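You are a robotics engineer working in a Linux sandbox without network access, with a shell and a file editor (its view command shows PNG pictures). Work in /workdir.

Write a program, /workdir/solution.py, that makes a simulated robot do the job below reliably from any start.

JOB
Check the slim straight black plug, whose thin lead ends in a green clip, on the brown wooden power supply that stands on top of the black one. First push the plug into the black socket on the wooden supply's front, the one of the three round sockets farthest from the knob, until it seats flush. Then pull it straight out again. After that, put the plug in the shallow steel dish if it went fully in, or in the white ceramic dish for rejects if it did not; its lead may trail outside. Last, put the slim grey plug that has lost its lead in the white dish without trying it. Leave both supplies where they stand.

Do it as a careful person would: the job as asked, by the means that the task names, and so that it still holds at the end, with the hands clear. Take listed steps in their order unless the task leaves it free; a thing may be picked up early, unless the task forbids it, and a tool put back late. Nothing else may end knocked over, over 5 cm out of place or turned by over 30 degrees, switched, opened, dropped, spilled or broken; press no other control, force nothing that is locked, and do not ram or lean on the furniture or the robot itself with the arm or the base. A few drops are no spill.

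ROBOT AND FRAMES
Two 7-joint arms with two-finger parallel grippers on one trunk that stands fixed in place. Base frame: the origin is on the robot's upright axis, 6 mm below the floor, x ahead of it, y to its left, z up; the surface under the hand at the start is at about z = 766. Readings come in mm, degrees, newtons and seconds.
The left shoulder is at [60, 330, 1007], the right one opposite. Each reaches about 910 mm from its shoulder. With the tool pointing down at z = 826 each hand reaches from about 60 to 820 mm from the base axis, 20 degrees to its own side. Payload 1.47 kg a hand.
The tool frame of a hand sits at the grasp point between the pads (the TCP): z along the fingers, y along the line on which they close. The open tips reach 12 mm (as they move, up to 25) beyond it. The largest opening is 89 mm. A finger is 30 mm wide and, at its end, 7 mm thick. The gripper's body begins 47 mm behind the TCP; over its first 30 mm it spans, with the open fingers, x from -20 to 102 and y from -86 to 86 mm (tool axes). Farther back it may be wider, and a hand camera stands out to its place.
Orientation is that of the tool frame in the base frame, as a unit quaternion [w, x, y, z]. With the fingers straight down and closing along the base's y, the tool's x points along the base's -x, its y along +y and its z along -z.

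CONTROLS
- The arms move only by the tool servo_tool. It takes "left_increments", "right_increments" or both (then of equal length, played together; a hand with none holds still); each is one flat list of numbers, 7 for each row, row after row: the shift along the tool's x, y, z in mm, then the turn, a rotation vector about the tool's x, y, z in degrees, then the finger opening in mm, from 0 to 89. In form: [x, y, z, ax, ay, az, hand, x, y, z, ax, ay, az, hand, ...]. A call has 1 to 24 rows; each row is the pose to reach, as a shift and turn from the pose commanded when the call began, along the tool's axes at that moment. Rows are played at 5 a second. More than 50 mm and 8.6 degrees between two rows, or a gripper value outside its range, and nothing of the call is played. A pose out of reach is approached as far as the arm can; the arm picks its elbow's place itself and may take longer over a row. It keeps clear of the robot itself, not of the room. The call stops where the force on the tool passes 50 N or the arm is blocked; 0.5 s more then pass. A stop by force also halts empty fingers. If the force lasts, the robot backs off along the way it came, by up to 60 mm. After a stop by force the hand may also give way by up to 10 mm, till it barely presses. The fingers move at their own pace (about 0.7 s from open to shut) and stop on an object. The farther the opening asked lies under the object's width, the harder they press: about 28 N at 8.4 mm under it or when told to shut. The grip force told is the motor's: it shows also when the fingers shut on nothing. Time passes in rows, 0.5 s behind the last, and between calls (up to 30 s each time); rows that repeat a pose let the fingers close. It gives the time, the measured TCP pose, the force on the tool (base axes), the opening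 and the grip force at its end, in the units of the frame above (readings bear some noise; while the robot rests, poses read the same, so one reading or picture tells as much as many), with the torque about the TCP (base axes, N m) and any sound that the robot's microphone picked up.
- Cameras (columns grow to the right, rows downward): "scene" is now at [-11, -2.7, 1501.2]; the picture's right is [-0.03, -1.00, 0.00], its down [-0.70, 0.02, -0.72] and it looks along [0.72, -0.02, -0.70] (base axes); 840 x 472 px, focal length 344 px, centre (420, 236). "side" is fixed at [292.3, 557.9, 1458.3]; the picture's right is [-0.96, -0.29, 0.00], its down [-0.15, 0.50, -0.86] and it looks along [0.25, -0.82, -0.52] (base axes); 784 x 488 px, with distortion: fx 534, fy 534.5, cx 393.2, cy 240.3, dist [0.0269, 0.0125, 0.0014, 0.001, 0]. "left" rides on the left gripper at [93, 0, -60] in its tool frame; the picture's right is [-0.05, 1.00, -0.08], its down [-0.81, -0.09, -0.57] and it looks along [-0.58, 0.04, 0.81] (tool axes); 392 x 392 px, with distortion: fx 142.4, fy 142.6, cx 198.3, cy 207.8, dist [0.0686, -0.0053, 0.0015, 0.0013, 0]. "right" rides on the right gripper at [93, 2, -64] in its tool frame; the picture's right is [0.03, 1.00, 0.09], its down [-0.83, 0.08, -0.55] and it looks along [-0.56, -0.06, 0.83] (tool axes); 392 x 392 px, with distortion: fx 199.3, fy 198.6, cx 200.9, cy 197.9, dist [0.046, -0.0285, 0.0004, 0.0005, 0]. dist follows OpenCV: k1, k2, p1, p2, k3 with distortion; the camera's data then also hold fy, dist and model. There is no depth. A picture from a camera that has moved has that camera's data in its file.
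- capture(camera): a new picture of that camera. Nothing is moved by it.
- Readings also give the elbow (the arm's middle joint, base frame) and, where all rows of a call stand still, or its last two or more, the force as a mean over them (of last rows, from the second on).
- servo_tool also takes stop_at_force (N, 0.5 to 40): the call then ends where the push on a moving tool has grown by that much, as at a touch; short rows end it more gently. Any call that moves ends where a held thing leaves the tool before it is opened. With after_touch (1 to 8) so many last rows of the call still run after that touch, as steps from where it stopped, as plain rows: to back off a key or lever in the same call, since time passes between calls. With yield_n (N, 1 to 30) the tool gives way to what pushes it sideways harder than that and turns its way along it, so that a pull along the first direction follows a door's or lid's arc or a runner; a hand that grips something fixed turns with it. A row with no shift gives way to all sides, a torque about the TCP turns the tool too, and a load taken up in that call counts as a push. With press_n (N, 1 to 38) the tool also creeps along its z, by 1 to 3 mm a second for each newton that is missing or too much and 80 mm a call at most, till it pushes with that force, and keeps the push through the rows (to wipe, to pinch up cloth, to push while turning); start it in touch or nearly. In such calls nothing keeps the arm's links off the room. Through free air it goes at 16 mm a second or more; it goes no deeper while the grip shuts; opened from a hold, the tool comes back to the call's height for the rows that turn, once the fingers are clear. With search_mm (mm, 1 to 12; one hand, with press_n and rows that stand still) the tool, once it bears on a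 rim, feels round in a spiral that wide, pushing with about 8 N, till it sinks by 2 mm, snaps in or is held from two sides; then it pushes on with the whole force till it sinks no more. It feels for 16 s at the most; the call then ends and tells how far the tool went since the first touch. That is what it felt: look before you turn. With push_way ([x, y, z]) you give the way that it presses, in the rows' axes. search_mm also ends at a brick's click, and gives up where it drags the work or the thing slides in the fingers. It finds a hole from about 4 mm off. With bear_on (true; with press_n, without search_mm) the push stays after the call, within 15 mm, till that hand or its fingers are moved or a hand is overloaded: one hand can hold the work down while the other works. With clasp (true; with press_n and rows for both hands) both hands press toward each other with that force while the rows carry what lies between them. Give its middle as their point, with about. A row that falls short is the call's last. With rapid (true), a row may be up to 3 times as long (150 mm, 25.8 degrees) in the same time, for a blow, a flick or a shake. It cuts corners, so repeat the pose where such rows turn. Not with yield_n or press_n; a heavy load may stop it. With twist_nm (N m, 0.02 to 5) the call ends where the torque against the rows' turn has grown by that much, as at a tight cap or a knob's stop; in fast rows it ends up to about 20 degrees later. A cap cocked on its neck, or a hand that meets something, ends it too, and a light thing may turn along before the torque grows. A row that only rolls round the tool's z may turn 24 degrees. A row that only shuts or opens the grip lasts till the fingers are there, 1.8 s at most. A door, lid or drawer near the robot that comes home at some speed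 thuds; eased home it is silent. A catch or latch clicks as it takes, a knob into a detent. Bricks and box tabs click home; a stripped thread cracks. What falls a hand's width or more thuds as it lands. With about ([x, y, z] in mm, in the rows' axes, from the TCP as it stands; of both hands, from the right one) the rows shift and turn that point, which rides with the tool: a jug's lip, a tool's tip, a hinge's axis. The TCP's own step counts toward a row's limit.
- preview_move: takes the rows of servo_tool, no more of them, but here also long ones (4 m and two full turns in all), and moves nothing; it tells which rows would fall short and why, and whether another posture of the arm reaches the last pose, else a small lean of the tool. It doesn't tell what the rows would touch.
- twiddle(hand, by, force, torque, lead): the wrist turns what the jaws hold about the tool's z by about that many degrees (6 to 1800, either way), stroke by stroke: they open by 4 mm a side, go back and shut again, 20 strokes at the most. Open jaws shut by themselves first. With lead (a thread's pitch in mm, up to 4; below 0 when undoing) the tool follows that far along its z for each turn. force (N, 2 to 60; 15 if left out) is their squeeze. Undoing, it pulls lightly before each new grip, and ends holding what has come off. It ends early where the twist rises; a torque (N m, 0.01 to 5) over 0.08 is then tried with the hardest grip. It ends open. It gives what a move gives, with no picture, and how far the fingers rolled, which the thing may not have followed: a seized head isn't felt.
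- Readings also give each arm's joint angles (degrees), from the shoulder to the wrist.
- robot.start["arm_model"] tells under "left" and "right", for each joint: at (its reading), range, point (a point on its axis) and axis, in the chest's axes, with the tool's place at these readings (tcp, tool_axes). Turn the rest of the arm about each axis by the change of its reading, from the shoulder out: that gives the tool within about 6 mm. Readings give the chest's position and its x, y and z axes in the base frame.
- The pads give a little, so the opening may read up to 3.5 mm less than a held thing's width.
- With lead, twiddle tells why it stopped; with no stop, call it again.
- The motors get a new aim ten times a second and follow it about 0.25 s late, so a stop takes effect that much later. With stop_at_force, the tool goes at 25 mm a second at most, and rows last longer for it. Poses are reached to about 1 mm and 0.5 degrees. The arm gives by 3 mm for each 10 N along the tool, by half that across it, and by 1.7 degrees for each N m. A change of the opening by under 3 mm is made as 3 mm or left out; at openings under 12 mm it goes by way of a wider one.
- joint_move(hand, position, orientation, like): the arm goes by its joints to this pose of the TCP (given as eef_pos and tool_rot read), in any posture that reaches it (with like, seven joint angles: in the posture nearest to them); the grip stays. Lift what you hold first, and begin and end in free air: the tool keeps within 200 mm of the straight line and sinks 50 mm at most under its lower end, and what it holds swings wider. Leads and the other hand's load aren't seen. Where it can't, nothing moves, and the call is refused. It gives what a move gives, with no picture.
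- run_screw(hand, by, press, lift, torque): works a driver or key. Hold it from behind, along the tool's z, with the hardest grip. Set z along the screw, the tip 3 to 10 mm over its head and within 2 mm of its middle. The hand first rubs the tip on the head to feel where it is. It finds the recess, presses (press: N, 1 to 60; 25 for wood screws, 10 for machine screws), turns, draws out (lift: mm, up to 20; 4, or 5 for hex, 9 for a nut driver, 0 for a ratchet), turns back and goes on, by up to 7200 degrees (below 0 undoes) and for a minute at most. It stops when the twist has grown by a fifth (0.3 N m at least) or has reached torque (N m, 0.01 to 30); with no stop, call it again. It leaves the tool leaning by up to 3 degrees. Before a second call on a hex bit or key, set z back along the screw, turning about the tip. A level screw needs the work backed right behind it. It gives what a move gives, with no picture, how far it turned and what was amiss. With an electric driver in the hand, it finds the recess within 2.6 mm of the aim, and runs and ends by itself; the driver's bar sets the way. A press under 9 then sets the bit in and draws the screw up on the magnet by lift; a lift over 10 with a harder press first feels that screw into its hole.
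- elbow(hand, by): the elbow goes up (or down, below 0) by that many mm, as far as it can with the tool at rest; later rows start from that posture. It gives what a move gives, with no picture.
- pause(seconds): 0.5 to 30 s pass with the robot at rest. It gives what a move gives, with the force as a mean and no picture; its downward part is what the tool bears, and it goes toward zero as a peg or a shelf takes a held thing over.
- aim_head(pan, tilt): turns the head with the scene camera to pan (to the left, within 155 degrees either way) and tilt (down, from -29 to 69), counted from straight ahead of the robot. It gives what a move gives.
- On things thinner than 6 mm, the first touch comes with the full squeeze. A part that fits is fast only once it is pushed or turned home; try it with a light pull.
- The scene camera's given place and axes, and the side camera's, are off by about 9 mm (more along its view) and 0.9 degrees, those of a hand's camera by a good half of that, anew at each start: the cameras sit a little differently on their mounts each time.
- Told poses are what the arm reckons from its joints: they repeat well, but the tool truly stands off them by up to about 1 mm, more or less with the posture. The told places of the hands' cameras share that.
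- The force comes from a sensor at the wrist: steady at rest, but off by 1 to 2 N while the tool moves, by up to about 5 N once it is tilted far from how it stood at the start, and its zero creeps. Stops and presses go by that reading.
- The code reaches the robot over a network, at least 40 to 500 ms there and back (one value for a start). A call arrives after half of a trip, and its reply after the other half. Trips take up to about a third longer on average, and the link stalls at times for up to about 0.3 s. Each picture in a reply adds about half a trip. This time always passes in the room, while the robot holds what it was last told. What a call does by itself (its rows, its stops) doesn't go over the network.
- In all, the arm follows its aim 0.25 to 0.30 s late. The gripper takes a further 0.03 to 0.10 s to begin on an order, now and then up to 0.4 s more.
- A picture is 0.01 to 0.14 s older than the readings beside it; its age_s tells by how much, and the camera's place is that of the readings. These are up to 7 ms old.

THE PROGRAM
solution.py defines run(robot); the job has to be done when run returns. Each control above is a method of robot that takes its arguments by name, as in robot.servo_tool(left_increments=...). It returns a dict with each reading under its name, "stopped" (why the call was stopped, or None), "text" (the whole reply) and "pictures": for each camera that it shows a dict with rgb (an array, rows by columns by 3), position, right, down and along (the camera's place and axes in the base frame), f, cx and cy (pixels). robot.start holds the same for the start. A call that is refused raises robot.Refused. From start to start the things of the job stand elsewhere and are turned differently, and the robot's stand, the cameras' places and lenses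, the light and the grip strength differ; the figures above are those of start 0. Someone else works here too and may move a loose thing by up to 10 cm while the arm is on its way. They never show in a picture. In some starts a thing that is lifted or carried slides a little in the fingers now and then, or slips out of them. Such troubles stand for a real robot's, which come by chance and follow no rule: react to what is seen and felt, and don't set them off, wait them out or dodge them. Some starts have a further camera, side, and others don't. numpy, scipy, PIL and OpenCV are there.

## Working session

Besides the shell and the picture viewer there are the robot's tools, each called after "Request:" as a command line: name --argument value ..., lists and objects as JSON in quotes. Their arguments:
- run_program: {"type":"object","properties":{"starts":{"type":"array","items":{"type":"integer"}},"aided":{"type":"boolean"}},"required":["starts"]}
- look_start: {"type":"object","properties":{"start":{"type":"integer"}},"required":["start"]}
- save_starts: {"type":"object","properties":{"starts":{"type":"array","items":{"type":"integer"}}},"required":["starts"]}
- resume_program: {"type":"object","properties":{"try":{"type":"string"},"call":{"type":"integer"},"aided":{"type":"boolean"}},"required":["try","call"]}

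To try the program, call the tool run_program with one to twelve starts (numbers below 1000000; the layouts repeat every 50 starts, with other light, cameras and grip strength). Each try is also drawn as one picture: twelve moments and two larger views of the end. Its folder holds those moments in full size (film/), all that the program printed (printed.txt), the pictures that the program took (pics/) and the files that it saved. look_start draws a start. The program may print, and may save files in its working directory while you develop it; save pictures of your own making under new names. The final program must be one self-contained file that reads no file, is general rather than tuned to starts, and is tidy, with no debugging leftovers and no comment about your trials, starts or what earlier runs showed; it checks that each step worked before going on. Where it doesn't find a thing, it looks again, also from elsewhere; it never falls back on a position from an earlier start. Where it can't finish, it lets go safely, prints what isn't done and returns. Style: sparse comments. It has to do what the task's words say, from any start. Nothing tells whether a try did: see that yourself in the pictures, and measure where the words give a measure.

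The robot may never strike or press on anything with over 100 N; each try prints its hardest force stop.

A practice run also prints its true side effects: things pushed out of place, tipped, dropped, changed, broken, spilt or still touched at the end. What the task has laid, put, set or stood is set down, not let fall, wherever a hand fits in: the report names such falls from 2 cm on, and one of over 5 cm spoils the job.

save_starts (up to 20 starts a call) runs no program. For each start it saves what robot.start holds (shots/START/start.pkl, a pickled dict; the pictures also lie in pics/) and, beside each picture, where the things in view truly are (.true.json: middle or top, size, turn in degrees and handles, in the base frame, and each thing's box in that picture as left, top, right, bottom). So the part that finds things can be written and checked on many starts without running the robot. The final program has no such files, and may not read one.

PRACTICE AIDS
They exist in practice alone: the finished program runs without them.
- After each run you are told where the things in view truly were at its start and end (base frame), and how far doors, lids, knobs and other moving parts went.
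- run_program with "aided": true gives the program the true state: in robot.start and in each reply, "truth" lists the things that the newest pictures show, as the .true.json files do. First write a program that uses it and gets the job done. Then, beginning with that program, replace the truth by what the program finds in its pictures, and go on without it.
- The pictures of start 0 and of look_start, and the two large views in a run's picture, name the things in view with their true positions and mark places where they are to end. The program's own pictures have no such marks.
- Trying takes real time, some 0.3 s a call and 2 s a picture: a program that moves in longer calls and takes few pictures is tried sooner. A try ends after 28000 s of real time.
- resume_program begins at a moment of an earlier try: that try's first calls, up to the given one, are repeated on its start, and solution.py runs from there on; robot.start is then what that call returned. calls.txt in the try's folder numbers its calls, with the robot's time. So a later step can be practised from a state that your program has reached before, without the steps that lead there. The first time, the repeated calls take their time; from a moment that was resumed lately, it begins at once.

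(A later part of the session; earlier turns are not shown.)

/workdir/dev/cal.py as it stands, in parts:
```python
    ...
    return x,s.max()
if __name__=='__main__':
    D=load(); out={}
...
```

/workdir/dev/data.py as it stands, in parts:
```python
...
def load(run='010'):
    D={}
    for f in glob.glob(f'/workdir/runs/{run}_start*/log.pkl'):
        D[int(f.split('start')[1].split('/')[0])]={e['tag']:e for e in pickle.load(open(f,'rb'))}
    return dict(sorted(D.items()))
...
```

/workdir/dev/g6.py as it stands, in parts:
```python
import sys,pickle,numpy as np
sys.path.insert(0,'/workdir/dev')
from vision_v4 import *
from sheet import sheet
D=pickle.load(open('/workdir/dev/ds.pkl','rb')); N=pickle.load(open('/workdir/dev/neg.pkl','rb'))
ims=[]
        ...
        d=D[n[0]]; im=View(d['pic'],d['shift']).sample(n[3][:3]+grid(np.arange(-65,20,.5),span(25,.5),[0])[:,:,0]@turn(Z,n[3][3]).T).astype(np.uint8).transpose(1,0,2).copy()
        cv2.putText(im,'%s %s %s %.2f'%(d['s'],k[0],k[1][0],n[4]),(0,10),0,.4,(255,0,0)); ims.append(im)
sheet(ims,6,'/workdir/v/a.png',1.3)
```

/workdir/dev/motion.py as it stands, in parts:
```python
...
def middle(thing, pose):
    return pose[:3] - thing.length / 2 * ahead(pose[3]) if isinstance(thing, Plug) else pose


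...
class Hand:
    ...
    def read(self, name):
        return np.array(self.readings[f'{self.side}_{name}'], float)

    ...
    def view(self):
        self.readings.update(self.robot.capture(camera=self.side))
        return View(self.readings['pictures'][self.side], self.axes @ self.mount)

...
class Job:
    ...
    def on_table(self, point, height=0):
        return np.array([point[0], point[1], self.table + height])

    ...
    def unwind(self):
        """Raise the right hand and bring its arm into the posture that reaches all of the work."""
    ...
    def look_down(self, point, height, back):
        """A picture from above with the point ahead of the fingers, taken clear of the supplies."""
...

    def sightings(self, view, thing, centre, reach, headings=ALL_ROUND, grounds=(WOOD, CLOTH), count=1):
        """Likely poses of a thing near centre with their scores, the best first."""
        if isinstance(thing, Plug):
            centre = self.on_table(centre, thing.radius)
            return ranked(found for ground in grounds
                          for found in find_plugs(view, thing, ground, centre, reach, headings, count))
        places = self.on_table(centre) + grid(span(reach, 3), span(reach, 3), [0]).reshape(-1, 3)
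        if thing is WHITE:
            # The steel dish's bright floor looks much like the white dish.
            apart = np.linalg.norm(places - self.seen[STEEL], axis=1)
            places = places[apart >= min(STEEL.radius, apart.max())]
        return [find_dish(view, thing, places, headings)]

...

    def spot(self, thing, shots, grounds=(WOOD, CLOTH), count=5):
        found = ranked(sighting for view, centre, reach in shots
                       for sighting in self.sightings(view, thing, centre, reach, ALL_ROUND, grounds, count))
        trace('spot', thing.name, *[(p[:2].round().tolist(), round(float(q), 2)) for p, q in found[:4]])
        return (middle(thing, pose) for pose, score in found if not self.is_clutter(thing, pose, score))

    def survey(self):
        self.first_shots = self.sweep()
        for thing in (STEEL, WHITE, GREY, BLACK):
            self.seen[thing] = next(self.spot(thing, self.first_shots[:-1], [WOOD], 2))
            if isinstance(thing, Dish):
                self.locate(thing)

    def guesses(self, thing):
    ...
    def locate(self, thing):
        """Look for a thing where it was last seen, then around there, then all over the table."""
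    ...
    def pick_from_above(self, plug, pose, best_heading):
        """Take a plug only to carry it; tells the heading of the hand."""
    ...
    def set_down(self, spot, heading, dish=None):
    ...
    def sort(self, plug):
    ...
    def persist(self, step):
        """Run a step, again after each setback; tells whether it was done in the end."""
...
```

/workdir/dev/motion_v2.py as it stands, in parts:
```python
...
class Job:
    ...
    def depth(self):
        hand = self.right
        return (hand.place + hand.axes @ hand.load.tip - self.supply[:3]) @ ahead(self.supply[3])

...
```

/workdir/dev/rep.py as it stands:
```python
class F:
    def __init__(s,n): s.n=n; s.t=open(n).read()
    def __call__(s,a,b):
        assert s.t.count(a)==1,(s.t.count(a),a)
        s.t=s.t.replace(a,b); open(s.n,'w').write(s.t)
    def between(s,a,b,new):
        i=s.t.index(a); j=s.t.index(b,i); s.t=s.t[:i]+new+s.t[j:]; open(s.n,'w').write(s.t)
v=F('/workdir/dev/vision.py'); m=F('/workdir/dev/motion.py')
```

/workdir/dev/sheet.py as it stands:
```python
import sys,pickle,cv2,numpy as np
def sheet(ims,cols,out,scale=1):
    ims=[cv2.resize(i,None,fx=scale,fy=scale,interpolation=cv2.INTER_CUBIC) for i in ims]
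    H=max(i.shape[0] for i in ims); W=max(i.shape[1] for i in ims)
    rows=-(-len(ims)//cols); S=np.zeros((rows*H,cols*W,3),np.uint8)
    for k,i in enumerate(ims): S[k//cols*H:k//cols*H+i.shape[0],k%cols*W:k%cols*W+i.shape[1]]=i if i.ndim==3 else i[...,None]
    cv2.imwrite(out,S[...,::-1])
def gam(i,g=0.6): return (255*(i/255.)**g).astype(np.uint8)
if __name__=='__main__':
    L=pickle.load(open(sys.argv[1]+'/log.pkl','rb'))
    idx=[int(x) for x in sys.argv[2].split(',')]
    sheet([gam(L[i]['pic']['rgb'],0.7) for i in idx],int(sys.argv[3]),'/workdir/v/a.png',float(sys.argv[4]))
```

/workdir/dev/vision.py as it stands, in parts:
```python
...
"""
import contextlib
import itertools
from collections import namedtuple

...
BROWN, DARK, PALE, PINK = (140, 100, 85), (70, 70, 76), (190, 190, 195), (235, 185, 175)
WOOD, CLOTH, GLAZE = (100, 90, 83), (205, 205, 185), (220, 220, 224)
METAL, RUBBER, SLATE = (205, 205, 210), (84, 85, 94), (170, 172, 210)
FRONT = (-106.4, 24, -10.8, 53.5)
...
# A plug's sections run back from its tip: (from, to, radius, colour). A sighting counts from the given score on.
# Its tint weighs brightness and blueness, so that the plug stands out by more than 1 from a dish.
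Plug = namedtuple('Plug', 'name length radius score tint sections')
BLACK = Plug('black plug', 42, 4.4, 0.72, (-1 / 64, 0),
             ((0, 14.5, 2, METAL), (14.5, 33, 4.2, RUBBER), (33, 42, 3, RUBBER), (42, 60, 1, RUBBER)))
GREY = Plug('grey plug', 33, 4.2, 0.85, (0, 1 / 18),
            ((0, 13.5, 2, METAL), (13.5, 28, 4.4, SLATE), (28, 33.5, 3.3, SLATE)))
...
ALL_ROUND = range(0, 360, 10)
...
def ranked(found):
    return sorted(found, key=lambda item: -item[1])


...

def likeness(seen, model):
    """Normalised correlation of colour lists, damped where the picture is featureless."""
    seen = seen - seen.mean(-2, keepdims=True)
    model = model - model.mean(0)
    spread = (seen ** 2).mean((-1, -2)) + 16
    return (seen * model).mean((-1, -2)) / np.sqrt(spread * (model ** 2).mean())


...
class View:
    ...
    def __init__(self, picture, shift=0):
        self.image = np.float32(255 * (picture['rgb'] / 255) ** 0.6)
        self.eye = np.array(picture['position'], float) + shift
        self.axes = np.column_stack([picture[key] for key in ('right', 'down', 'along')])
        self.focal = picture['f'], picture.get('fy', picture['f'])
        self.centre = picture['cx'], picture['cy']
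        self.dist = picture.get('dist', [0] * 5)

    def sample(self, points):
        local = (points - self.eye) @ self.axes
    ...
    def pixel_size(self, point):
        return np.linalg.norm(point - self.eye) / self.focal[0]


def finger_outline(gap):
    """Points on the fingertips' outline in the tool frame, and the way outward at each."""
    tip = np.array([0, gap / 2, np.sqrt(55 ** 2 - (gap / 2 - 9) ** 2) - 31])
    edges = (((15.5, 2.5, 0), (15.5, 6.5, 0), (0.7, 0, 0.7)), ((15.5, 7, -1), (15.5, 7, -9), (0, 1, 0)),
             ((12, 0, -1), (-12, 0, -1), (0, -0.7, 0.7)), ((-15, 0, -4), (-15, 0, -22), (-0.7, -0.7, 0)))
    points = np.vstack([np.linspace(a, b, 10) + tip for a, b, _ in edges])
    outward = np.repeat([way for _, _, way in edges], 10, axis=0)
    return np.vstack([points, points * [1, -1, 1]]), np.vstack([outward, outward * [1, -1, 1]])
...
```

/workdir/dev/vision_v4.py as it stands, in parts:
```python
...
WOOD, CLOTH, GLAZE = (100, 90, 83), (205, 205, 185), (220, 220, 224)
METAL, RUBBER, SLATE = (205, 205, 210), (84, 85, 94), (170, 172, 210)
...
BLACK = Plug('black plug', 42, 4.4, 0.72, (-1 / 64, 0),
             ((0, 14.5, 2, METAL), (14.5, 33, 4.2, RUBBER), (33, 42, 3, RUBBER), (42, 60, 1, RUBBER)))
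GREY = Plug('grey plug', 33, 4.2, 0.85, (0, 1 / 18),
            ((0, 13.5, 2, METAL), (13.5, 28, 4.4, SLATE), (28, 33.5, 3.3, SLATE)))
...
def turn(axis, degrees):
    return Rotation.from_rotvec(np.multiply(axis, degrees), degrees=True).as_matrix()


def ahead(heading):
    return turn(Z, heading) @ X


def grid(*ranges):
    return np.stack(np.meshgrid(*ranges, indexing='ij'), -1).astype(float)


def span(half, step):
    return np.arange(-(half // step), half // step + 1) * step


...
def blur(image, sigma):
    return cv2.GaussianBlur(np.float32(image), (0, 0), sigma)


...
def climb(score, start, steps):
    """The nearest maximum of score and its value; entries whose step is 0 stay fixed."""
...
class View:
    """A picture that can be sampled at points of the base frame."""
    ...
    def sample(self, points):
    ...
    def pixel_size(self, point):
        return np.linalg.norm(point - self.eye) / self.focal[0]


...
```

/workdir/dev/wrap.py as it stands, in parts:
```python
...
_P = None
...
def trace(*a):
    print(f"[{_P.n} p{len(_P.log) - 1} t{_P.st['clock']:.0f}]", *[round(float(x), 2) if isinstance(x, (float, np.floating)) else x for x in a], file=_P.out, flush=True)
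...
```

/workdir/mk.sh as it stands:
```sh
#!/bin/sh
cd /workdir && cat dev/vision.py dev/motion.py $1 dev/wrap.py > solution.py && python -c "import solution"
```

View /workdir/v/a.png

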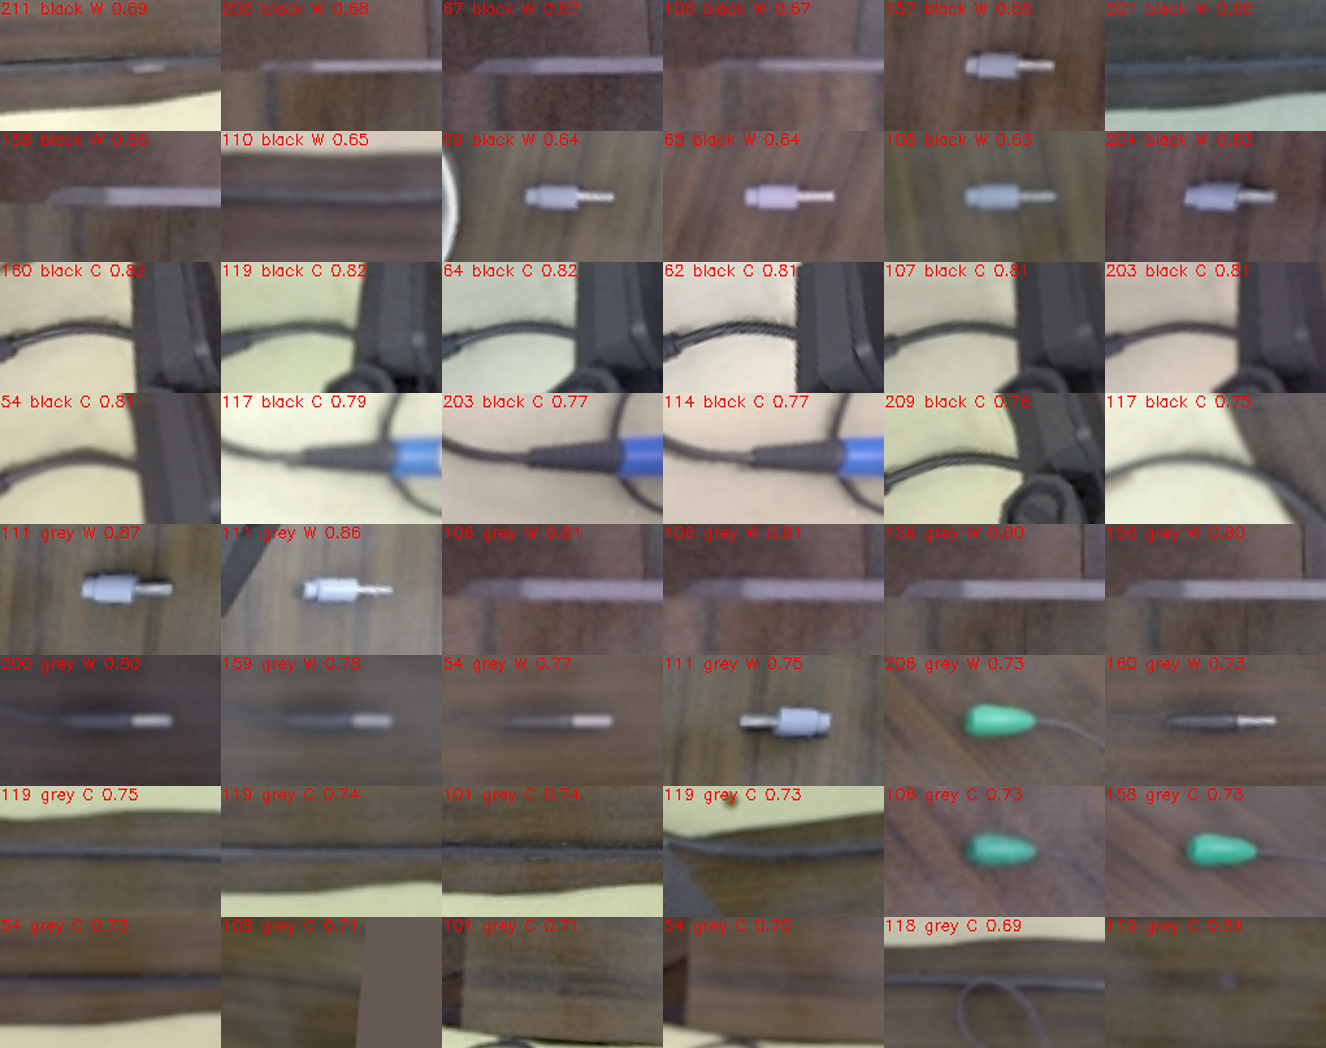

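```bash
cd /workdir; python - <<'EOF'
import glob,re,numpy as np
for f in sorted(glob.glob('/workdir/runs/0[1-9]*_start*/trace.txt')):
    if f.split('/')[3][:3] in ('026','028','029','031','032','033'): continue
    T=open(f).read(); o=[]
    for n,th in (('grey',.81),('black',.75),('steel',.9),('white',.9)):
        P=[np.array([float(a),float(b)]) for a,b in re.findall(r'spot %s \w+ \(\[([-\d.]+), ([-\d.]+)'%n,T)[:1]]
        P+=[np.array(a.split()[:2],float) for a,s in re.findall(r'locate %s \w+ \[(.*)\] ([\d.]+)'%n,T) if float(s)>th]
        for a,b in zip(P,P[1:]):
            if np.linalg.norm(a-b)>15: o.append((n,a.round(),(b-a).round()))
    if o: print(f.split('/')[3],o[:3])
EOF
ls runs | wc -l; sed -n 1,200p dev/x5.py | head -40
```

```text
016_start11 [('grey', array([421., 107.]), array([77., 20.]))]
016_start3 [('grey', array([443.,  20.]), array([-89.,  61.])), ('black', array([486., -58.]), array([20., 17.]))]
018_start13 [('grey', array([451.,  30.]), array([ 63., -82.]))]
018_start19 [('grey', array([508., -66.]), array([75., 28.]))]
019_start53 [('black', array([485., -58.]), array([17., 15.]))]
019_start54 [('grey', array([437.,  29.]), array([60., 19.]))]
019_start57 [('black', array([560., -58.]), array([ 171., -247.]))]
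019_start61 [('white', array([574., 152.]), array([-289.,   37.]))]
022_start54 [('grey', array([436.,  30.]), array([-20., -93.]))]
022_start61 [('white', array([576., 154.]), array([-291.,   35.]))]
022_start62 [('white', array([290.,  39.]), array([303.,  17.]))]
034_start201 [('grey', array([462.,  47.]), array([ 17., 123.])), ('white', array([630.,  20.]), array([-342.,  128.]))]
034_start203 [('grey', array([441.,  20.]), array([-20., -51.])), ('black', array([485., -58.]), array([18., 17.]))]
034_start207 [('grey', array([528.,  -2.]), array([33., 62.]))]
144


# experiment: keep pushing after the snap to find the slip limit
def _push(self, idle):
    for _ in range(24):
        self.feed(1.4, idle)
        if 'snap' in self.right.sounds: break
    peek('snapped'); d0 = self.pin[0]
    for _ in range(22):
        if self.feed(1.4, idle) > 38 or self.pin[0] > d0 + 7: break
    peek('pushed')
    raise SystemError('end')
Job.push_home = _push
Job.supply_held.__wrapped__
_m0 = Hand.move
def _m(self, *a, **k):
    if sys.exc_info()[0] is SystemError: return False
    return _m0(self, *a, **k)
Hand.move = _m
```

```bash
cd /workdir; cat > dev/g7.py <<'EOF'
import sys,pickle,copy,numpy as np
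sys.path.insert(0,'/workdir/dev')
from vision_v4 import *
from multiprocessing import Pool
cv2.setNumThreads(1)
C=dict(kc=2.2,wb=250,wg=250,damp=0.05,med=25,sheen=1,rowmean=1,sg=0.6,half=8)
def shades(colours):
    red, green, blue = np.moveaxis(np.log(colours + 20), -1, 0)
    return np.stack([colours.mean(-1), C['wb']*(blue - red), C['wg']*(green - (blue + red) / 2)], -1)
def details(view, centre):
    bare = np.float32(cv2.medianBlur(np.uint8(view.image), int(C['med'] / view.pixel_size(centre)) | 1))
    v = copy.copy(view)
    v.image = np.dstack([shades(view.image) - shades(bare)*C.get('sub',1), np.clip((bare.mean(-1) - 120) / 40, 0, 1)])
    return v
def sections(plug):
    if plug is BLACK and C['sheen']:
        R=(68,68,77)
        return ((0, 14.5, 2, METAL), (14.5, 33, 4.2, R), (33, 42, 3, R), (42, 60, 1, RUBBER),(14.5,39,1.6,(105,105,116)))
    return plug.sections
def plug_model(plug, step, sigma):
    across = np.ravel(span(C['half'], step)[:, None] + np.array([-1, 0, 1]) * step / 3)
    fine = grid(np.arange(-plug.length - 6, 7, step / 3), across, [0])[:, :, 0]
    models=[]
    for ground in (C.get('wood',(90,82,78)), CLOTH):
        colours = np.full(fine.shape, ground, np.float32)
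        for start, end, radius, colour in sections(plug):
            colours[(-fine[..., 0] >= start) & (-fine[..., 0] < end) & (abs(fine[..., 1]) < radius)] = colour
        sharp, soft = (blur(colours, k * sigma / step)[1::3, 1::3] for k in (3, 3*C['kc']))
        model = shades(soft + (sharp - soft).mean(-1, keepdims=True))
        models.append(model - model.mean(1, keepdims=True))
    return fine[1::3, 1::3], models
def match_plug(seen, models):
    rows, cols = models[0].shape[:2]
    seen, cloth = seen[..., :3], seen[..., 3]
    match = strength = 0
    for share, model in zip((1 - cloth, cloth), models):
        match += cv2.matchTemplate(seen * share[..., None], model, cv2.TM_CCORR) / rows / cols
        strength += cv2.matchTemplate(share.copy(), (model ** 2).sum(-1), cv2.TM_CCORR) / rows / cols
    seen=seen.copy()
    mean, square = (cv2.blur(a, (cols, 1), anchor=(0, 0)) for a in (seen, seen ** 2))
    spread = cv2.blur((square - C['rowmean']*mean ** 2).sum(-1), (1, rows), anchor=(0, 0))[:match.shape[0], :match.shape[1]]
    match /= np.sqrt(strength)
    return match, match / np.sqrt(spread + C['damp'] * strength)
def refine(V,plug,pose,models=None):
    points,models=plug_model(plug,0.7,C['sg']*V.pixel_size(pose[:3]))
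    sc=lambda pose: np.ravel(match_plug(V.sample(pose[:3]+points@turn(Z,pose[3]).T),models))
    pose=climb(lambda p:sc(p).clip(0).prod(),pose,(1,1,0,4))[0]
    return pose,sc(pose)[1]
PL=dict(black=BLACK,grey=GREY)
def job(a):
    c,(i,name,tag,pose)=a; C.clear(); C.update(c); d=D[i]
    V=details(View(d['pic'],d['shift']),d['pose'][:3]); p,s=refine(V,PL[name],pose)
    return name,tag,d['s'],s,p-pose,p,i
if __name__=='__main__':
    D=pickle.load(open('/workdir/dev/ds.pkl','rb')); N=pickle.load(open('/workdir/dev/neg.pkl','rb'))
    T=[]
    for i,d in enumerate(D):
        if d['name'] in PL:
            T.append((i,d['name'],d['kind'],d['pose']))
            if d['kind']=='locate' and i%2: T.append((i,d['name'],'flip',np.r_[d['pose'][:3]-(14.5 if d['name']=='black' else 33)*ahead(d['pose'][3]),d['pose'][3]+180]))
    for k in [(a,b) for a in('black','grey') for b in ('WOOD','CLOTH')]:
        s=sorted([n for n in N if n[1:3]==k and not (D[n[0]]['s']=='111' and k[0]=='grey')],key=lambda n:-n[4])
        T+=[(n[0],n[1],'neg'+n[2],n[3]) for n in s[:25]+s[25:200:7]]
    base=dict(C)
    for a in sys.argv[1:]:
        c=dict(base,**eval('dict(%s)'%a)); print('==',a)
        with Pool(2) as p: R=p.map(job,[(c,t) for t in T],10)
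        pickle.dump(R,open('/workdir/dev/res.pkl','wb'))
        for name in PL:
            o=name+' '
            for tag in ('locate','close'):
                r=[x for x in R if x[:2]==(name,tag)]; s=np.sort([x[3] for x in r]); e=np.array([np.r_[(x[4][:3]@turn(Z,x[5][3]))[:2],x[4][3]] for x in r])
                o+=f'{tag} {s[0]:.2f} {s[2]:.2f} {np.median(s):.2f} d{np.round(e.mean(0),1)}{np.round(abs(e).max(0),1)} '
            for tag in ('flip','negWOOD','negCLOTH'):
                s=np.sort([x[3] for x in R if x[:2]==(name,tag)]); o+=f'{tag} {s[-1]:.2f} {s[-5]:.2f} '
            print(o,flush=True)
EOF
time OMP_NUM_THREADS=1 python dev/g7.py "" "sub=0" "rowmean=0.7" "wb=150,wg=200" "sheen=0" "kc=3"
```

```text
== multiprocessing.pool.RemoteTraceback: 
"""
Traceback (most recent call last):
  File "/workdir/dev/g7.py", line 52, in job
    V=details(View(d['pic'],d['shift']),d['pose'][:3]); p,s=refine(V,PL[name],pose)
                                                            ~~~~~~^^^^^^^^^^^^^^^^^
  File "/workdir/dev/g7.py", line 47, in refine
    pose=climb(lambda p:sc(p).clip(0).prod(),pose,(1,1,0,4))[0]
         ~~~~~^^^^^^^^^^^^^^^^^^^^^^^^^^^^^^^^^^^^^^^^^^^^^^
  File "/workdir/dev/vision_v4.py", line 106, in climb
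    best = minimize(lambda v: -score(start + v @ basis), simplex[0], method='Nelder-Mead',
  File "/workdir/dev/vision_v4.py", line 106, in <lambda>
    best = minimize(lambda v: -score(start + v @ basis), simplex[0], method='Nelder-Mead',
                               ~~~~~^^^^^^^^^^^^^^^^^^^
  File "/workdir/dev/g7.py", line 47, in <lambda>
    pose=climb(lambda p:sc(p).clip(0).prod(),pose,(1,1,0,4))[0]
                        ~~^^^
  File "/workdir/dev/g7.py", line 46, in <lambda>
    sc=lambda pose: np.ravel(match_plug(V.sample(pose[:3]+points@turn(Z,pose[3]).T),models))
                                        ~~~~~~~~^^^^^^^^^^^^^^^^^^^^^^^^^^^^^^^^^^^
  File "/workdir/dev/vision_v4.py", line 132, in sample
    return cv2.remap(self.image, *maps, cv2.INTER_LINEAR, borderValue=WOOD).reshape(points.shape)
           ~~~~~~~~~~~~~~~~~~~~~~~~~~~~~~~~~~~~~~~~~~~~~~~~~~~~~~~~~~~~~~~~~~~~~~~~^^^^^^^^^^^^^^
ValueError: cannot reshape array of size 7268 into shape (79,23,3)
"""

The above exception was the direct cause of the following exception:

Traceback (most recent call last):
  File "/workdir/dev/g7.py", line 67, in <module>
    with Pool(2) as p: R=p.map(job,[(c,t) for t in T],10)
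                         ~~~~~^^^^^^^^^^^^^^^^^^^^^^^^^^^
ValueError: cannot reshape array of size 7268 into shape (79,23,3)

real	0m0.993s
user	0m1.275s
sys	0m0.241s
```

```bash
cd /workdir; sed 's/borderValue=WOOD).reshape(points.shape)/borderValue=WOOD if self.image.shape[2]==3 else 0).reshape(*points.shape[:-1], -1)/' dev/vision_v4.py > dev/vision_t.py; sed -i 's/vision_v4/vision_t/' dev/g7.py
time OMP_NUM_THREADS=1 python dev/g7.py "" "sub=0" "rowmean=0.7" "wb=150,wg=200" "sheen=0" "kc=3"
```

```text
== 
black locate 0.83 0.84 0.89 d[ 0.2  0.  -0. ][0.6 0.2 0.7] close 0.47 0.69 0.77 d[ 0.3 -0.1 -0.5][0.7 2.  5.3] flip 0.76 0.65 negWOOD 0.75 0.70 negCLOTH 0.75 0.72 
grey locate 0.90 0.90 0.92 d[ 0.2  0.  -0.1][0.3 0.1 0.4] close 0.34 0.80 0.87 d[-0.   0.1  0.1][1.7 1.2 1.1] flip 0.82 0.78 negWOOD 0.81 0.80 negCLOTH 0.63 0.53 
== sub=0
black locate 0.84 0.84 0.89 d[ 0.3 -0.   0. ][0.6 0.3 0.6] close 0.26 0.68 0.75 d[ 0.5 -0.1 -0.3][6.1 1.9 6.5] flip 0.77 0.67 negWOOD 0.81 0.70 negCLOTH 0.87 0.81 
grey locate 0.90 0.90 0.92 d[0.2 0.  0. ][0.3 0.2 0.5] close 0.35 0.79 0.87 d[-0.   0.   0.1][1.5 1.2 1.1] flip 0.81 0.78 negWOOD 0.80 0.79 negCLOTH 0.62 0.52 
== rowmean=0.7
black locate 0.74 0.77 0.81 d[ 0.2  0.  -0. ][0.6 0.3 0.7] close 0.46 0.67 0.74 d[ 0.3 -0.1 -0.5][0.7 1.9 5.2] flip 0.70 0.61 negWOOD 0.71 0.62 negCLOTH 0.65 0.63 
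grey locate 0.75 0.76 0.80 d[ 0.2  0.  -0.1][0.3 0.2 0.4] close 0.30 0.73 0.78 d[-0.   0.1  0. ][1.6 1.2 1. ] flip 0.70 0.67 negWOOD 0.73 0.73 negCLOTH 0.57 0.42 
== wb=150,wg=200
black locate 0.82 0.84 0.89 d[ 0.2 -0.  -0.1][0.5 0.2 1.1] close 0.41 0.70 0.78 d[ 0.3 -0.1 -0.3][0.6 2.  5.3] flip 0.84 0.75 negWOOD 0.73 0.69 negCLOTH 0.76 0.72 
grey locate 0.89 0.90 0.93 d[ 0.2  0.  -0.1][0.3 0.2 0.4] close 0.26 0.82 0.88 d[-0.1  0.  -0. ][3.9 0.7 2.6] flip 0.82 0.80 negWOOD 0.82 0.82 negCLOTH 0.61 0.52 
== sheen=0
black locate 0.79 0.80 0.86 d[ 0.1  0.  -0. ][0.3 0.3 0.7] close 0.53 0.69 0.78 d[ 0.1 -0.1 -0.6][0.9 2.2 6.4] flip 0.77 0.67 negWOOD 0.71 0.70 negCLOTH 0.76 0.74 
grey locate 0.90 0.90 0.92 d[ 0.2  0.  -0.1][0.3 0.1 0.4] close 0.34 0.80 0.87 d[-0.   0.1  0.1][1.7 1.2 1.1] flip 0.82 0.78 negWOOD 0.81 0.80 negCLOTH 0.63 0.53 
== kc=3
black locate 0.83 0.84 0.88 d[ 0.2  0.  -0. ][0.6 0.2 0.8] close 0.47 0.69 0.76 d[ 0.3 -0.1 -0.5][0.7 2.  5.2] flip 0.80 0.68 negWOOD 0.73 0.69 negCLOTH 0.75 0.71 
grey locate 0.89 0.90 0.91 d[ 0.2  0.  -0.1][0.3 0.2 0.4] close 0.33 0.79 0.87 d[-0.   0.1  0.1][2.2 1.2 1. ] flip 0.82 0.79 negWOOD 0.79 0.77 negCLOTH 0.61 0.49 
real	6m42.169s
user	13m0.200s
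sys	0m8.478s
```

```bash
cd /workdir; OMP_NUM_THREADS=1 python dev/g7.py "wg=120"; cat > dev/g8.py <<'EOF'
import sys,pickle,numpy as np
sys.path.insert(0,'/workdir/dev')
from vision_v4 import *
from sheet import sheet
D=pickle.load(open('/workdir/dev/ds.pkl','rb')); R=pickle.load(open('/workdir/dev/res.pkl','rb'))
ims=[]
def add(r):
    d=D[r[6]]; im=View(d['pic'],d['shift']).sample(r[5][:3]+grid(np.arange(-65,20,.5),span(25,.5),[0])[:,:,0]@turn(Z,r[5][3]).T).astype(np.uint8).transpose(1,0,2).copy()
    cv2.putText(im,'%s %s %s %.2f'%(d['s'],r[0],r[1][:4],r[3]),(0,10),0,.4,(255,255,0)); im[50,::6]=(255,0,0); im[::6,130]=(255,0,0); ims.append(im)
for name in ('black','grey'):
    c=[r for r in R if r[:2]==(name,'close')]
    for r in sorted(c,key=lambda r:r[3])[:3]+sorted(c,key=lambda r:-abs(r[4][3]))[:3]: add(r)
    for r in sorted([r for r in R if r[0]==name and r[1][:3] in('neg','fli')],key=lambda r:-r[3])[:12]: add(r)
sheet(ims,6,'/workdir/v/a.png',1.4)
print(sorted([round(r[4][3],1) for r in R if r[:2]==('black','close')]))
EOF
python dev/g8.py | sed 's/np.float64//g'
```

```text
== wg=120
black locate 0.84 0.84 0.89 d[ 0.2  0.  -0. ][0.6 0.2 0.7] close 0.47 0.72 0.78 d[ 0.3 -0.1 -0.5][0.7 2.  5.3] flip 0.77 0.66 negWOOD 0.75 0.70 negCLOTH 0.75 0.72 
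grey locate 0.90 0.91 0.92 d[ 0.2  0.  -0.1][0.3 0.1 0.4] close 0.35 0.80 0.87 d[-0.   0.1  0.1][2.2 1.1 0.9] flip 0.82 0.78 negWOOD 0.81 0.80 negCLOTH 0.63 0.59 
[(-5.3), (-1.4), (-1.3), (-1.3), (-1.0), (-0.9), (-0.9), (-0.9), (-0.9), (-0.8), (-0.8), (-0.8), (-0.7), (-0.6), (-0.6), (-0.5), (-0.5), (-0.5), (-0.5), (-0.5), (-0.5), (-0.5), (-0.4), (-0.4), (-0.4), (-0.4), (-0.4), (-0.4), (-0.4), (-0.3), (-0.3), (-0.3), (-0.3), (-0.3), (-0.3), (-0.2), (-0.2), (-0.2), (-0.2), (-0.1), (-0.1), (-0.1), (-0.0), (0.0), (-0.0), (0.0), (0.1), (0.2), (0.3), (0.4), (0.4), (0.5)]
```

View /workdir/v/a.png

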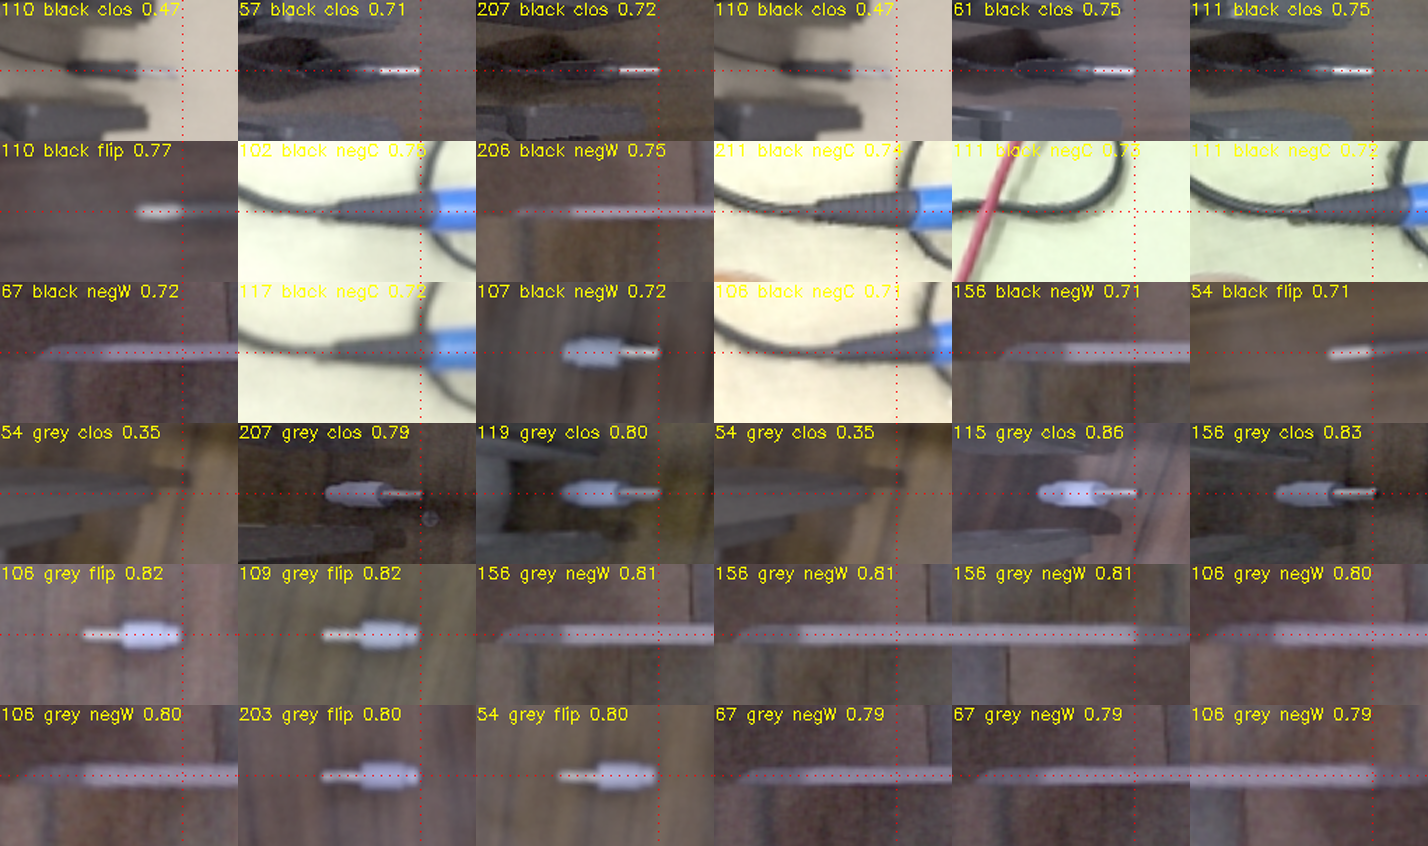

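```bash
cd /workdir; sed -i "s/np.arange(-plug.length - 6, 7, step \/ 3)/np.arange(-C.get('back',48), C.get('fore',7), step \/ 3)/" dev/g7.py; OMP_NUM_THREADS=1 python dev/g7.py "wg=200,fore=14" "wg=200,fore=14,damp=0.1" "wg=200,fore=14,wb=300,kc=2"; python dev/g8.py >/dev/null
```

```text
== wg=200,fore=14
black locate 0.83 0.84 0.89 d[ 0.2  0.  -0.1][0.6 0.2 0.7] close 0.47 0.70 0.77 d[ 0.3 -0.1 -0.5][0.7 1.9 5.2] flip 0.74 0.62 negWOOD 0.72 0.69 negCLOTH 0.72 0.70 
grey locate 0.89 0.90 0.92 d[ 0.2  0.  -0. ][0.3 0.2 0.4] close 0.34 0.79 0.87 d[0.1 0.1 0.1][2.3 1.1 0.8] flip 0.82 0.78 negWOOD 0.77 0.75 negCLOTH 0.62 0.55 
== wg=200,fore=14,damp=0.1
black locate 0.80 0.81 0.86 d[ 0.2  0.  -0. ][0.6 0.2 0.7] close 0.46 0.68 0.75 d[ 0.3 -0.1 -0.5][0.8 1.9 5.3] flip 0.71 0.59 negWOOD 0.71 0.68 negCLOTH 0.71 0.69 
grey locate 0.87 0.87 0.89 d[ 0.2  0.  -0.1][0.3 0.2 0.5] close 0.30 0.78 0.84 d[0.1 0.1 0.1][2.3 1.  0.5] flip 0.80 0.76 negWOOD 0.73 0.72 negCLOTH 0.59 0.54 
== wg=200,fore=14,wb=300,kc=2
black locate 0.83 0.85 0.89 d[ 0.2  0.  -0. ][0.7 0.3 0.7] close 0.50 0.71 0.78 d[ 0.3 -0.1 -0.4][0.7 1.9 5.1] flip 0.73 0.58 negWOOD 0.73 0.71 negCLOTH 0.71 0.69 
grey locate 0.88 0.90 0.92 d[ 0.2  0.  -0. ][0.3 0.2 0.4] close 0.38 0.78 0.87 d[0.1 0.1 0.1][1.6 1.  1.2] flip 0.81 0.77 negWOOD 0.77 0.75 negCLOTH 0.63 0.59 
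```

```bash
cd /workdir/dev && python - <<'EOF'
from rep import *
v("import contextlib\n", "import contextlib\nimport copy\n")
v("WOOD, CLOTH, GLAZE = (100, 90, 83), (205, 205, 185), (220, 220, 224)\nMETAL, RUBBER, SLATE = (205, 205, 210), (84, 85, 94), (170, 172, 210)",
  "WOOD, CLOTH = (90, 82, 78), (205, 205, 185)\nMETAL, RUBBER, SHEEN, SLATE = (205, 205, 210), (70, 70, 79), (105, 105, 116), (170, 172, 210)")
v("# Its tint weighs brightness and blueness, so that", "# Its tint weighs the three shades, so that")
v("""42, 4.4, 0.72, (-1 / 64, 0),
             ((0, 14.5, 2, METAL), (14.5, 33, 4.2, RUBBER), (33, 42, 3, RUBBER), (42, 60, 1, RUBBER)))""",
"""42, 4.4, 0.74, (-1 / 64, 0, 0),
             ((0, 14.5, 2, METAL), (14.5, 33, 4.2, RUBBER), (33, 42, 3, RUBBER), (42, 60, 1, RUBBER),
              (14.5, 39, 1.6, SHEEN)))""")
v("33, 4.2, 0.85, (0, 1 / 18),", "33, 4.2, 0.79, (0, 1 / 18, 0),")
v("""        self.dist = picture.get('dist', [0] * 5)
""", """        self.dist = picture.get('dist', [0] * 5)
        self.border = WOOD
""")
v("""        return cv2.remap(self.image, *maps, cv2.INTER_LINEAR, borderValue=WOOD).reshape(points.shape)
""", """        return cv2.remap(self.image, *maps, cv2.INTER_LINEAR, borderValue=self.border).reshape(*depth.shape, -1)
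""")
v("""        return np.linalg.norm(point - self.eye) / self.focal[0]
""", """        return np.linalg.norm(point - self.eye) / self.focal[0]

    def details(self, point):
        \"\"\"A view of how small things stand out from their ground, and of how much that is cloth, not wood.\"\"\"
        ground = np.float32(cv2.medianBlur(np.uint8(self.image), int(25 / self.pixel_size(point)) | 1))
        view = copy.copy(self)
        view.image = np.dstack([shades(self.image) - shades(ground), np.clip((ground.mean(-1) - 120) / 40, 0, 1)])
        view.border = 0
        return view
""")
v.between("def shades(colours):", "def plug_model", "")
v("def likeness(seen, model):", '''def shades(colours):
    """Brightness, blueness and greenness; blueness shows a dark plug on dark wood even in shadow."""
    red, green, blue = np.moveaxis(250 * np.log(colours + 20), -1, 0)
    return np.stack([colours.mean(-1), blue - red, green - (blue + red) / 2], -1)


def likeness(seen, model):''')
v.t = v.t[:v.t.index("def plug_model")] + '''def plug_model(plug, step, sigma):
    """Points round a plug whose tip is at the origin and points along x, and its contrast on wood and on cloth."""
    across = np.ravel(span(8, step)[:, None] + np.array([-1, 0, 1]) * step / 3)
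    fine = grid(np.arange(-48, 14, step / 3), across, [0])[:, :, 0]
    models = []
    for ground in (WOOD, CLOTH):
        colours = np.full(fine.shape, ground, np.float32)
        for start, end, radius, colour in plug.sections:
            colours[(-fine[..., 0] >= start) & (-fine[..., 0] < end) & (abs(fine[..., 1]) < radius)] = colour
        # A camera blurs colour more than brightness.
        sharp, soft = (blur(colours, 3 * width / step)[1::3, 1::3] for width in (sigma, 2.2 * sigma))
        model = shades(soft + (sharp - soft).mean(-1, keepdims=True))
        models.append(model - model.mean(1, keepdims=True))
    return fine[1::3, 1::3], models


def match_plug(details, models):
    """Correlation of the models with each window of the details, plain and normalised across the plug."""
    rows, cols = models[0].shape[:2]
    seen, cloth = details[..., :3].copy(), details[..., 3].copy()
    match = strength = 0
    for share, model in zip((1 - cloth, cloth), models):
        match += cv2.matchTemplate(seen * share[..., None], model, cv2.TM_CCORR) / (rows * cols)
        strength += cv2.matchTemplate(share, (model ** 2).sum(-1), cv2.TM_CCORR) / (rows * cols)
    match /= np.sqrt(strength)
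    mean, square = (cv2.blur(a, (cols, 1), anchor=(0, 0)) for a in (seen, seen ** 2))
    spread = cv2.blur((square - mean ** 2).sum(-1), (1, rows), anchor=(0, 0))
    return match, match / np.sqrt(spread[:match.shape[0], :match.shape[1]] + strength / 20)


def find_plugs(view, plug, centre, reach, headings, count):
    """The likeliest poses (tip x, y, z and heading) of a plug lying level with centre, with their scores."""
    view = view.details(centre)
    sigma = 0.6 * view.pixel_size(centre)
    step = np.clip(1.3 * sigma, 1, 1.6)
    points, models = plug_model(plug, step, max(sigma, 0.9))
    area = grid(span(reach + 35, step), span(reach + 10, step), [0])[:, :, 0]
    peaks = []
    for heading in headings:
        match = match_plug(view.sample(centre + area @ turn(Z, heading).T), models)[1]
        top = np.argwhere(match >= cv2.dilate(match, np.ones((15, 15))))
        for i, j in top[np.argsort(-match[tuple(top.T)])[:count]]:
            peaks.append((match[i, j], *(centre + turn(Z, heading) @ (area[i, j] - points[0, 0])), heading))
    points, models = plug_model(plug, 0.6, sigma)

    def scores(pose):
        return np.ravel(match_plug(view.sample(pose[:3] + points @ turn(Z, pose[3]).T), models))

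    found = []
    for _, *peak in sorted(peaks, reverse=True):
        if len(found) < count and all(np.linalg.norm(pose[:3] - peak[:3]) > 40 or ahead(pose[3] - peak[3])[0] < 0
                                      for pose, _ in found):
            pose = climb(lambda pose: scores(pose).clip(0).prod(), np.array(peak), (1, 1, 0, 4))[0]
            found.append((pose, scores(pose)[1]))
    return ranked(found)
'''
open(v.n,'w').write(v.t)
m.between("    def sightings(", "        places = self.on_table(centre) + grid", '''    def sightings(self, view, thing, centre, reach, headings=ALL_ROUND, count=1):
        """Likely poses of a thing near centre with their scores, the best first."""
        if isinstance(thing, Plug):
            return find_plugs(view, thing, self.on_table(centre, thing.radius), reach, headings, count)
''')
m("def spot(self, thing, shots, grounds=(WOOD, CLOTH), count=5):", "def spot(self, thing, shots, count=8):")
m("self.sightings(view, thing, centre, reach, ALL_ROUND, grounds, count))", "self.sightings(view, thing, centre, reach, count=count))")
m("""self.first_shots[:-1], [WOOD], 2))
            if isinstance(thing, Dish):
                self.locate(thing)
""", """self.first_shots[:-1], 3))
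            self.locate(thing)
""")
EOF
grep -n GLAZE vision.py motion.py; cd /workdir; ./mk.sh; cat > dev/g9.py <<'EOF'
# survey check: best sighting in the first four sweep pictures
import sys,glob,re,pickle,time,numpy as np
sys.path.insert(0,'/workdir/dev')
from vision import *
from multiprocessing import Pool
cv2.setNumThreads(1)
def f(d):
    T=open(d+'/trace.txt').read(); L=pickle.load(open(d+'/log.pkl','rb'))
    mount=np.array(re.search(r'mount \[(.*)\]',T)[1].split(),float); table=float(re.search(r'locate steel dish \[(.*)\]',T)[1].split()[2])
    S=[e for e in L if e['cam']=='right' and e['tag'].startswith('view/look_down')][:4]
    o=d.split('/')[-1]; t=time.time()
    for name,P in (('black',BLACK),('grey',GREY)):
        true=np.array([float(x) for x in re.search(r'spot %s plug \(\[([-\d.]+), ([-\d.]+)'%name,T).groups()])
        F=ranked(x for e,y in zip(S,(150,-20,-190,-360)) for x in find_plugs(View(e['pic'],e['R'][1]@mount),P,np.array([440,y,table+P.radius]),220,ALL_ROUND,4))
        a=[x for x in F if np.linalg.norm(x[0][:2]-true)<45]; b=[x for x in F if np.linalg.norm(x[0][:2]-true)>=45]
        o+=f' {name} {a[0][1] if a else 0:.2f} vs {b[0][1]:.2f} {b[0][0][:2].round()}'
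    return o+' %.0fs'%(time.time()-t)
with Pool(2) as p: print('\n'.join(p.map(f,sorted(sum([glob.glob(f'/workdir/runs/{r}_start*') for r in sys.argv[1:]],[])))))
EOF
OMP_NUM_THREADS=1 python dev/g9.py 034 027
```

```text
027_start112 black 0.89 vs 0.73 [638. 103.] grey 0.92 vs 0.73 [566. -15.] 27s
027_start113 black 0.90 vs 0.82 [594. 245.] grey 0.94 vs 0.71 [ 655. -377.] 25s
027_start114 black 0.90 vs 0.84 [568. 292.] grey 0.93 vs 0.77 [476.   6.] 25s
027_start115 black 0.88 vs 0.86 [613. 280.] grey 0.92 vs 0.67 [593. -69.] 27s
027_start116 black 0.91 vs 0.77 [518.  26.] grey 0.92 vs 0.75 [564. -47.] 27s
027_start117 black 0.88 vs 0.82 [640. 226.] grey 0.90 vs 0.74 [546. -57.] 23s
027_start118 black 0.88 vs 0.83 [555. 316.] grey 0.92 vs 0.75 [476.  24.] 25s
027_start119 black 0.93 vs 0.86 [658. 148.] grey 0.92 vs 0.71 [ 535. -125.] 23s
027_start156 black 0.92 vs 0.75 [444.  91.] grey 0.92 vs 0.76 [576.   5.] 24s
027_start157 black 0.89 vs 0.77 [527.  -0.] grey 0.91 vs 0.76 [ 384. -526.] 23s
027_start158 black 0.93 vs 0.85 [587. 268.] grey 0.93 vs 0.75 [526. -28.] 25s
027_start159 black 0.89 vs 0.84 [579. 265.] grey 0.86 vs 0.76 [ 376. -476.] 24s
034_start200 black 0.89 vs 0.71 [ 678. -306.] grey 0.88 vs 0.76 [520. -65.] 27s
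034_start201 black 0.85 vs 0.72 [579. 279.] grey 0.89 vs 0.74 [496. -15.] 24s
034_start202 black 0.85 vs 0.83 [612. 267.] grey 0.86 vs 0.70 [537. -23.] 24s
034_start203 black 0.92 vs 0.85 [596. 225.] grey 0.89 vs 0.73 [485. -56.] 25s
034_start204 black 0.89 vs 0.85 [582. 232.] grey 0.92 vs 0.73 [ 270. -454.] 24s
034_start205 black 0.89 vs 0.79 [565. 296.] grey 0.93 vs 0.75 [471.   7.] 26s
034_start206 black 0.92 vs 0.70 [443.  89.] grey 0.92 vs 0.76 [518.  18.] 28s
034_start207 black 0.86 vs 0.71 [497.   5.] grey 0.91 vs 0.69 [565. -58.] 25s
034_start208 black 0.89 vs 0.85 [585. 263.] grey 0.93 vs 0.69 [526. -33.] 24s
034_start209 black 0.89 vs 0.85 [573. 263.] grey 0.93 vs 0.76 [ 377. -510.] 24s
034_start210 black 0.84 vs 0.78 [619. 258.] grey 0.91 vs 0.69 [ 426. -470.] 26s
034_start211 black 0.82 vs 0.83 [536. 330.] grey 0.94 vs 0.80 [ 360. -387.] 24s
```

```bash
cd /workdir/dev && python - <<'EOF'
from rep import *
v("def find_plugs(view, plug, centre, reach, headings, count):", "def find_plugs(view, plug, centre, reach, headings, count, also_on_cloth):")
v("""    view = view.details(centre)
""", """    view = view.details(centre)
    view.image[..., 3] *= also_on_cloth
""")
m("headings=ALL_ROUND, count=1):", "headings=ALL_ROUND, count=1, also_on_cloth=True):")
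m("reach, headings, count)\n", "reach, headings, count, also_on_cloth)\n")
m("def spot(self, thing, shots, count=8):", "def spot(self, thing, shots, count=8, also_on_cloth=True):")
m("self.sightings(view, thing, centre, reach, count=count))", "self.sightings(view, thing, centre, reach, ALL_ROUND, count, also_on_cloth))")
m("self.first_shots[:-1], 3))", "self.first_shots[:-1], 3, also_on_cloth=False))")
m("self.sightings(view, thing, guess, 45, count=2)", "self.sightings(view, thing, guess, 45, count=4)")
EOF
cd /workdir; sed -i 's/ALL_ROUND,4)/ALL_ROUND,4,False)/' dev/g9.py; OMP_NUM_THREADS=1 python dev/g9.py 034
cat > dev/x9.py <<'EOF'


# experiment: lay the plugs on the cloth's edge and on the cloth, and look for them there
def run(robot):
    job = Job(robot); job.persist(job.find_supply); job.persist(job.survey)
    rng = np.random.default_rng(int(np.sum(robot.start['pictures']['right']['rgb'])))
    for plug, name, depths in ((GREY, 'straight grey plug', (-8, 0, 8, 35)), (BLACK, 'straight black plug', (-5, 8, 35))):
        for depth in depths:
            def truth(n): return np.array(_P.T[n]['centre'], float)
            def go():
                if not job.right.load:
                    job.unwind()
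                    job.seen[plug] = truth(name)
                    view = job.look_down(job.seen[plug], 110, 80)
                    pose = job.sightings(view, plug, truth(name), 3, count=2)[0][0]
                    for _ in range(50):
                        y = job.first_seen[plug][1] + rng.uniform(-90, 50)
                        xs = np.arange(job.first_seen[GREY][0], 720); b = blur(view.sample(grid(xs, [y], [job.table])[:, 0]).mean(-1), 1)[:, 0] > 140
                        x = xs[np.argmax(np.convolve(b, np.ones(45), 'valid') > 43)] + depth
                        if np.hypot(*(truth('flux tub')[:2] - [x, y])) > 70 and x > xs[0] + 50: break
                    go.spot = job.on_table([x, y])
                    job.pick_from_above(plug, pose, 60)
                job.set_down(go.spot, rng.choice([0, 10, 20, 50, 85]))
            if not job.persist(go): return
            job.seen[plug] = job.first_seen[plug]
            job.unwind()
            try: pose = job.locate(plug); trace('FOUND', plug.name, depth, middle(plug, pose) - truth(name), pose[3])
            except Setback: trace('MISSED', plug.name, depth, truth(name))
            for h, b in ((170, 140), (110, 80)):
                view = job.look_down(go.spot + (h > 150) * rng.uniform(-60, 0, 3), h, b)
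                trace('DATA', plug.name, depth, h, *job.sightings(view, plug, truth(name), 3, count=2)[0], truth(name))
EOF
./mk.sh dev/x9.py
```

```text
034_start200 black 0.89 vs 0.66 [464.  -5.] grey 0.88 vs 0.76 [520. -65.] 25s
034_start201 black 0.85 vs 0.69 [430.  44.] grey 0.89 vs 0.74 [496. -15.] 22s
034_start202 black 0.85 vs 0.68 [478.  51.] grey 0.87 vs 0.71 [695. 221.] 22s
034_start203 black 0.92 vs 0.75 [441.  20.] grey 0.89 vs 0.73 [485. -56.] 24s
034_start204 black 0.89 vs 0.72 [403.  35.] grey 0.92 vs 0.74 [ 272. -484.] 23s
034_start205 black 0.89 vs 0.70 [436.  63.] grey 0.93 vs 0.75 [471.   7.] 25s
034_start206 black 0.92 vs 0.70 [443.  89.] grey 0.92 vs 0.76 [518.  18.] 26s
034_start207 black 0.86 vs 0.71 [497.   5.] grey 0.91 vs 0.72 [ 382. -492.] 24s
034_start208 black 0.89 vs 0.75 [437.   9.] grey 0.93 vs 0.69 [526. -33.] 24s
034_start209 black 0.89 vs 0.77 [438.  47.] grey 0.93 vs 0.74 [ 377. -510.] 23s
034_start210 black 0.84 vs 0.73 [422.  40.] grey 0.91 vs 0.72 [ 425. -470.] 25s
034_start211 black 0.82 vs 0.75 [388. 107.] grey 0.94 vs 0.80 [ 361. -387.] 23s
```

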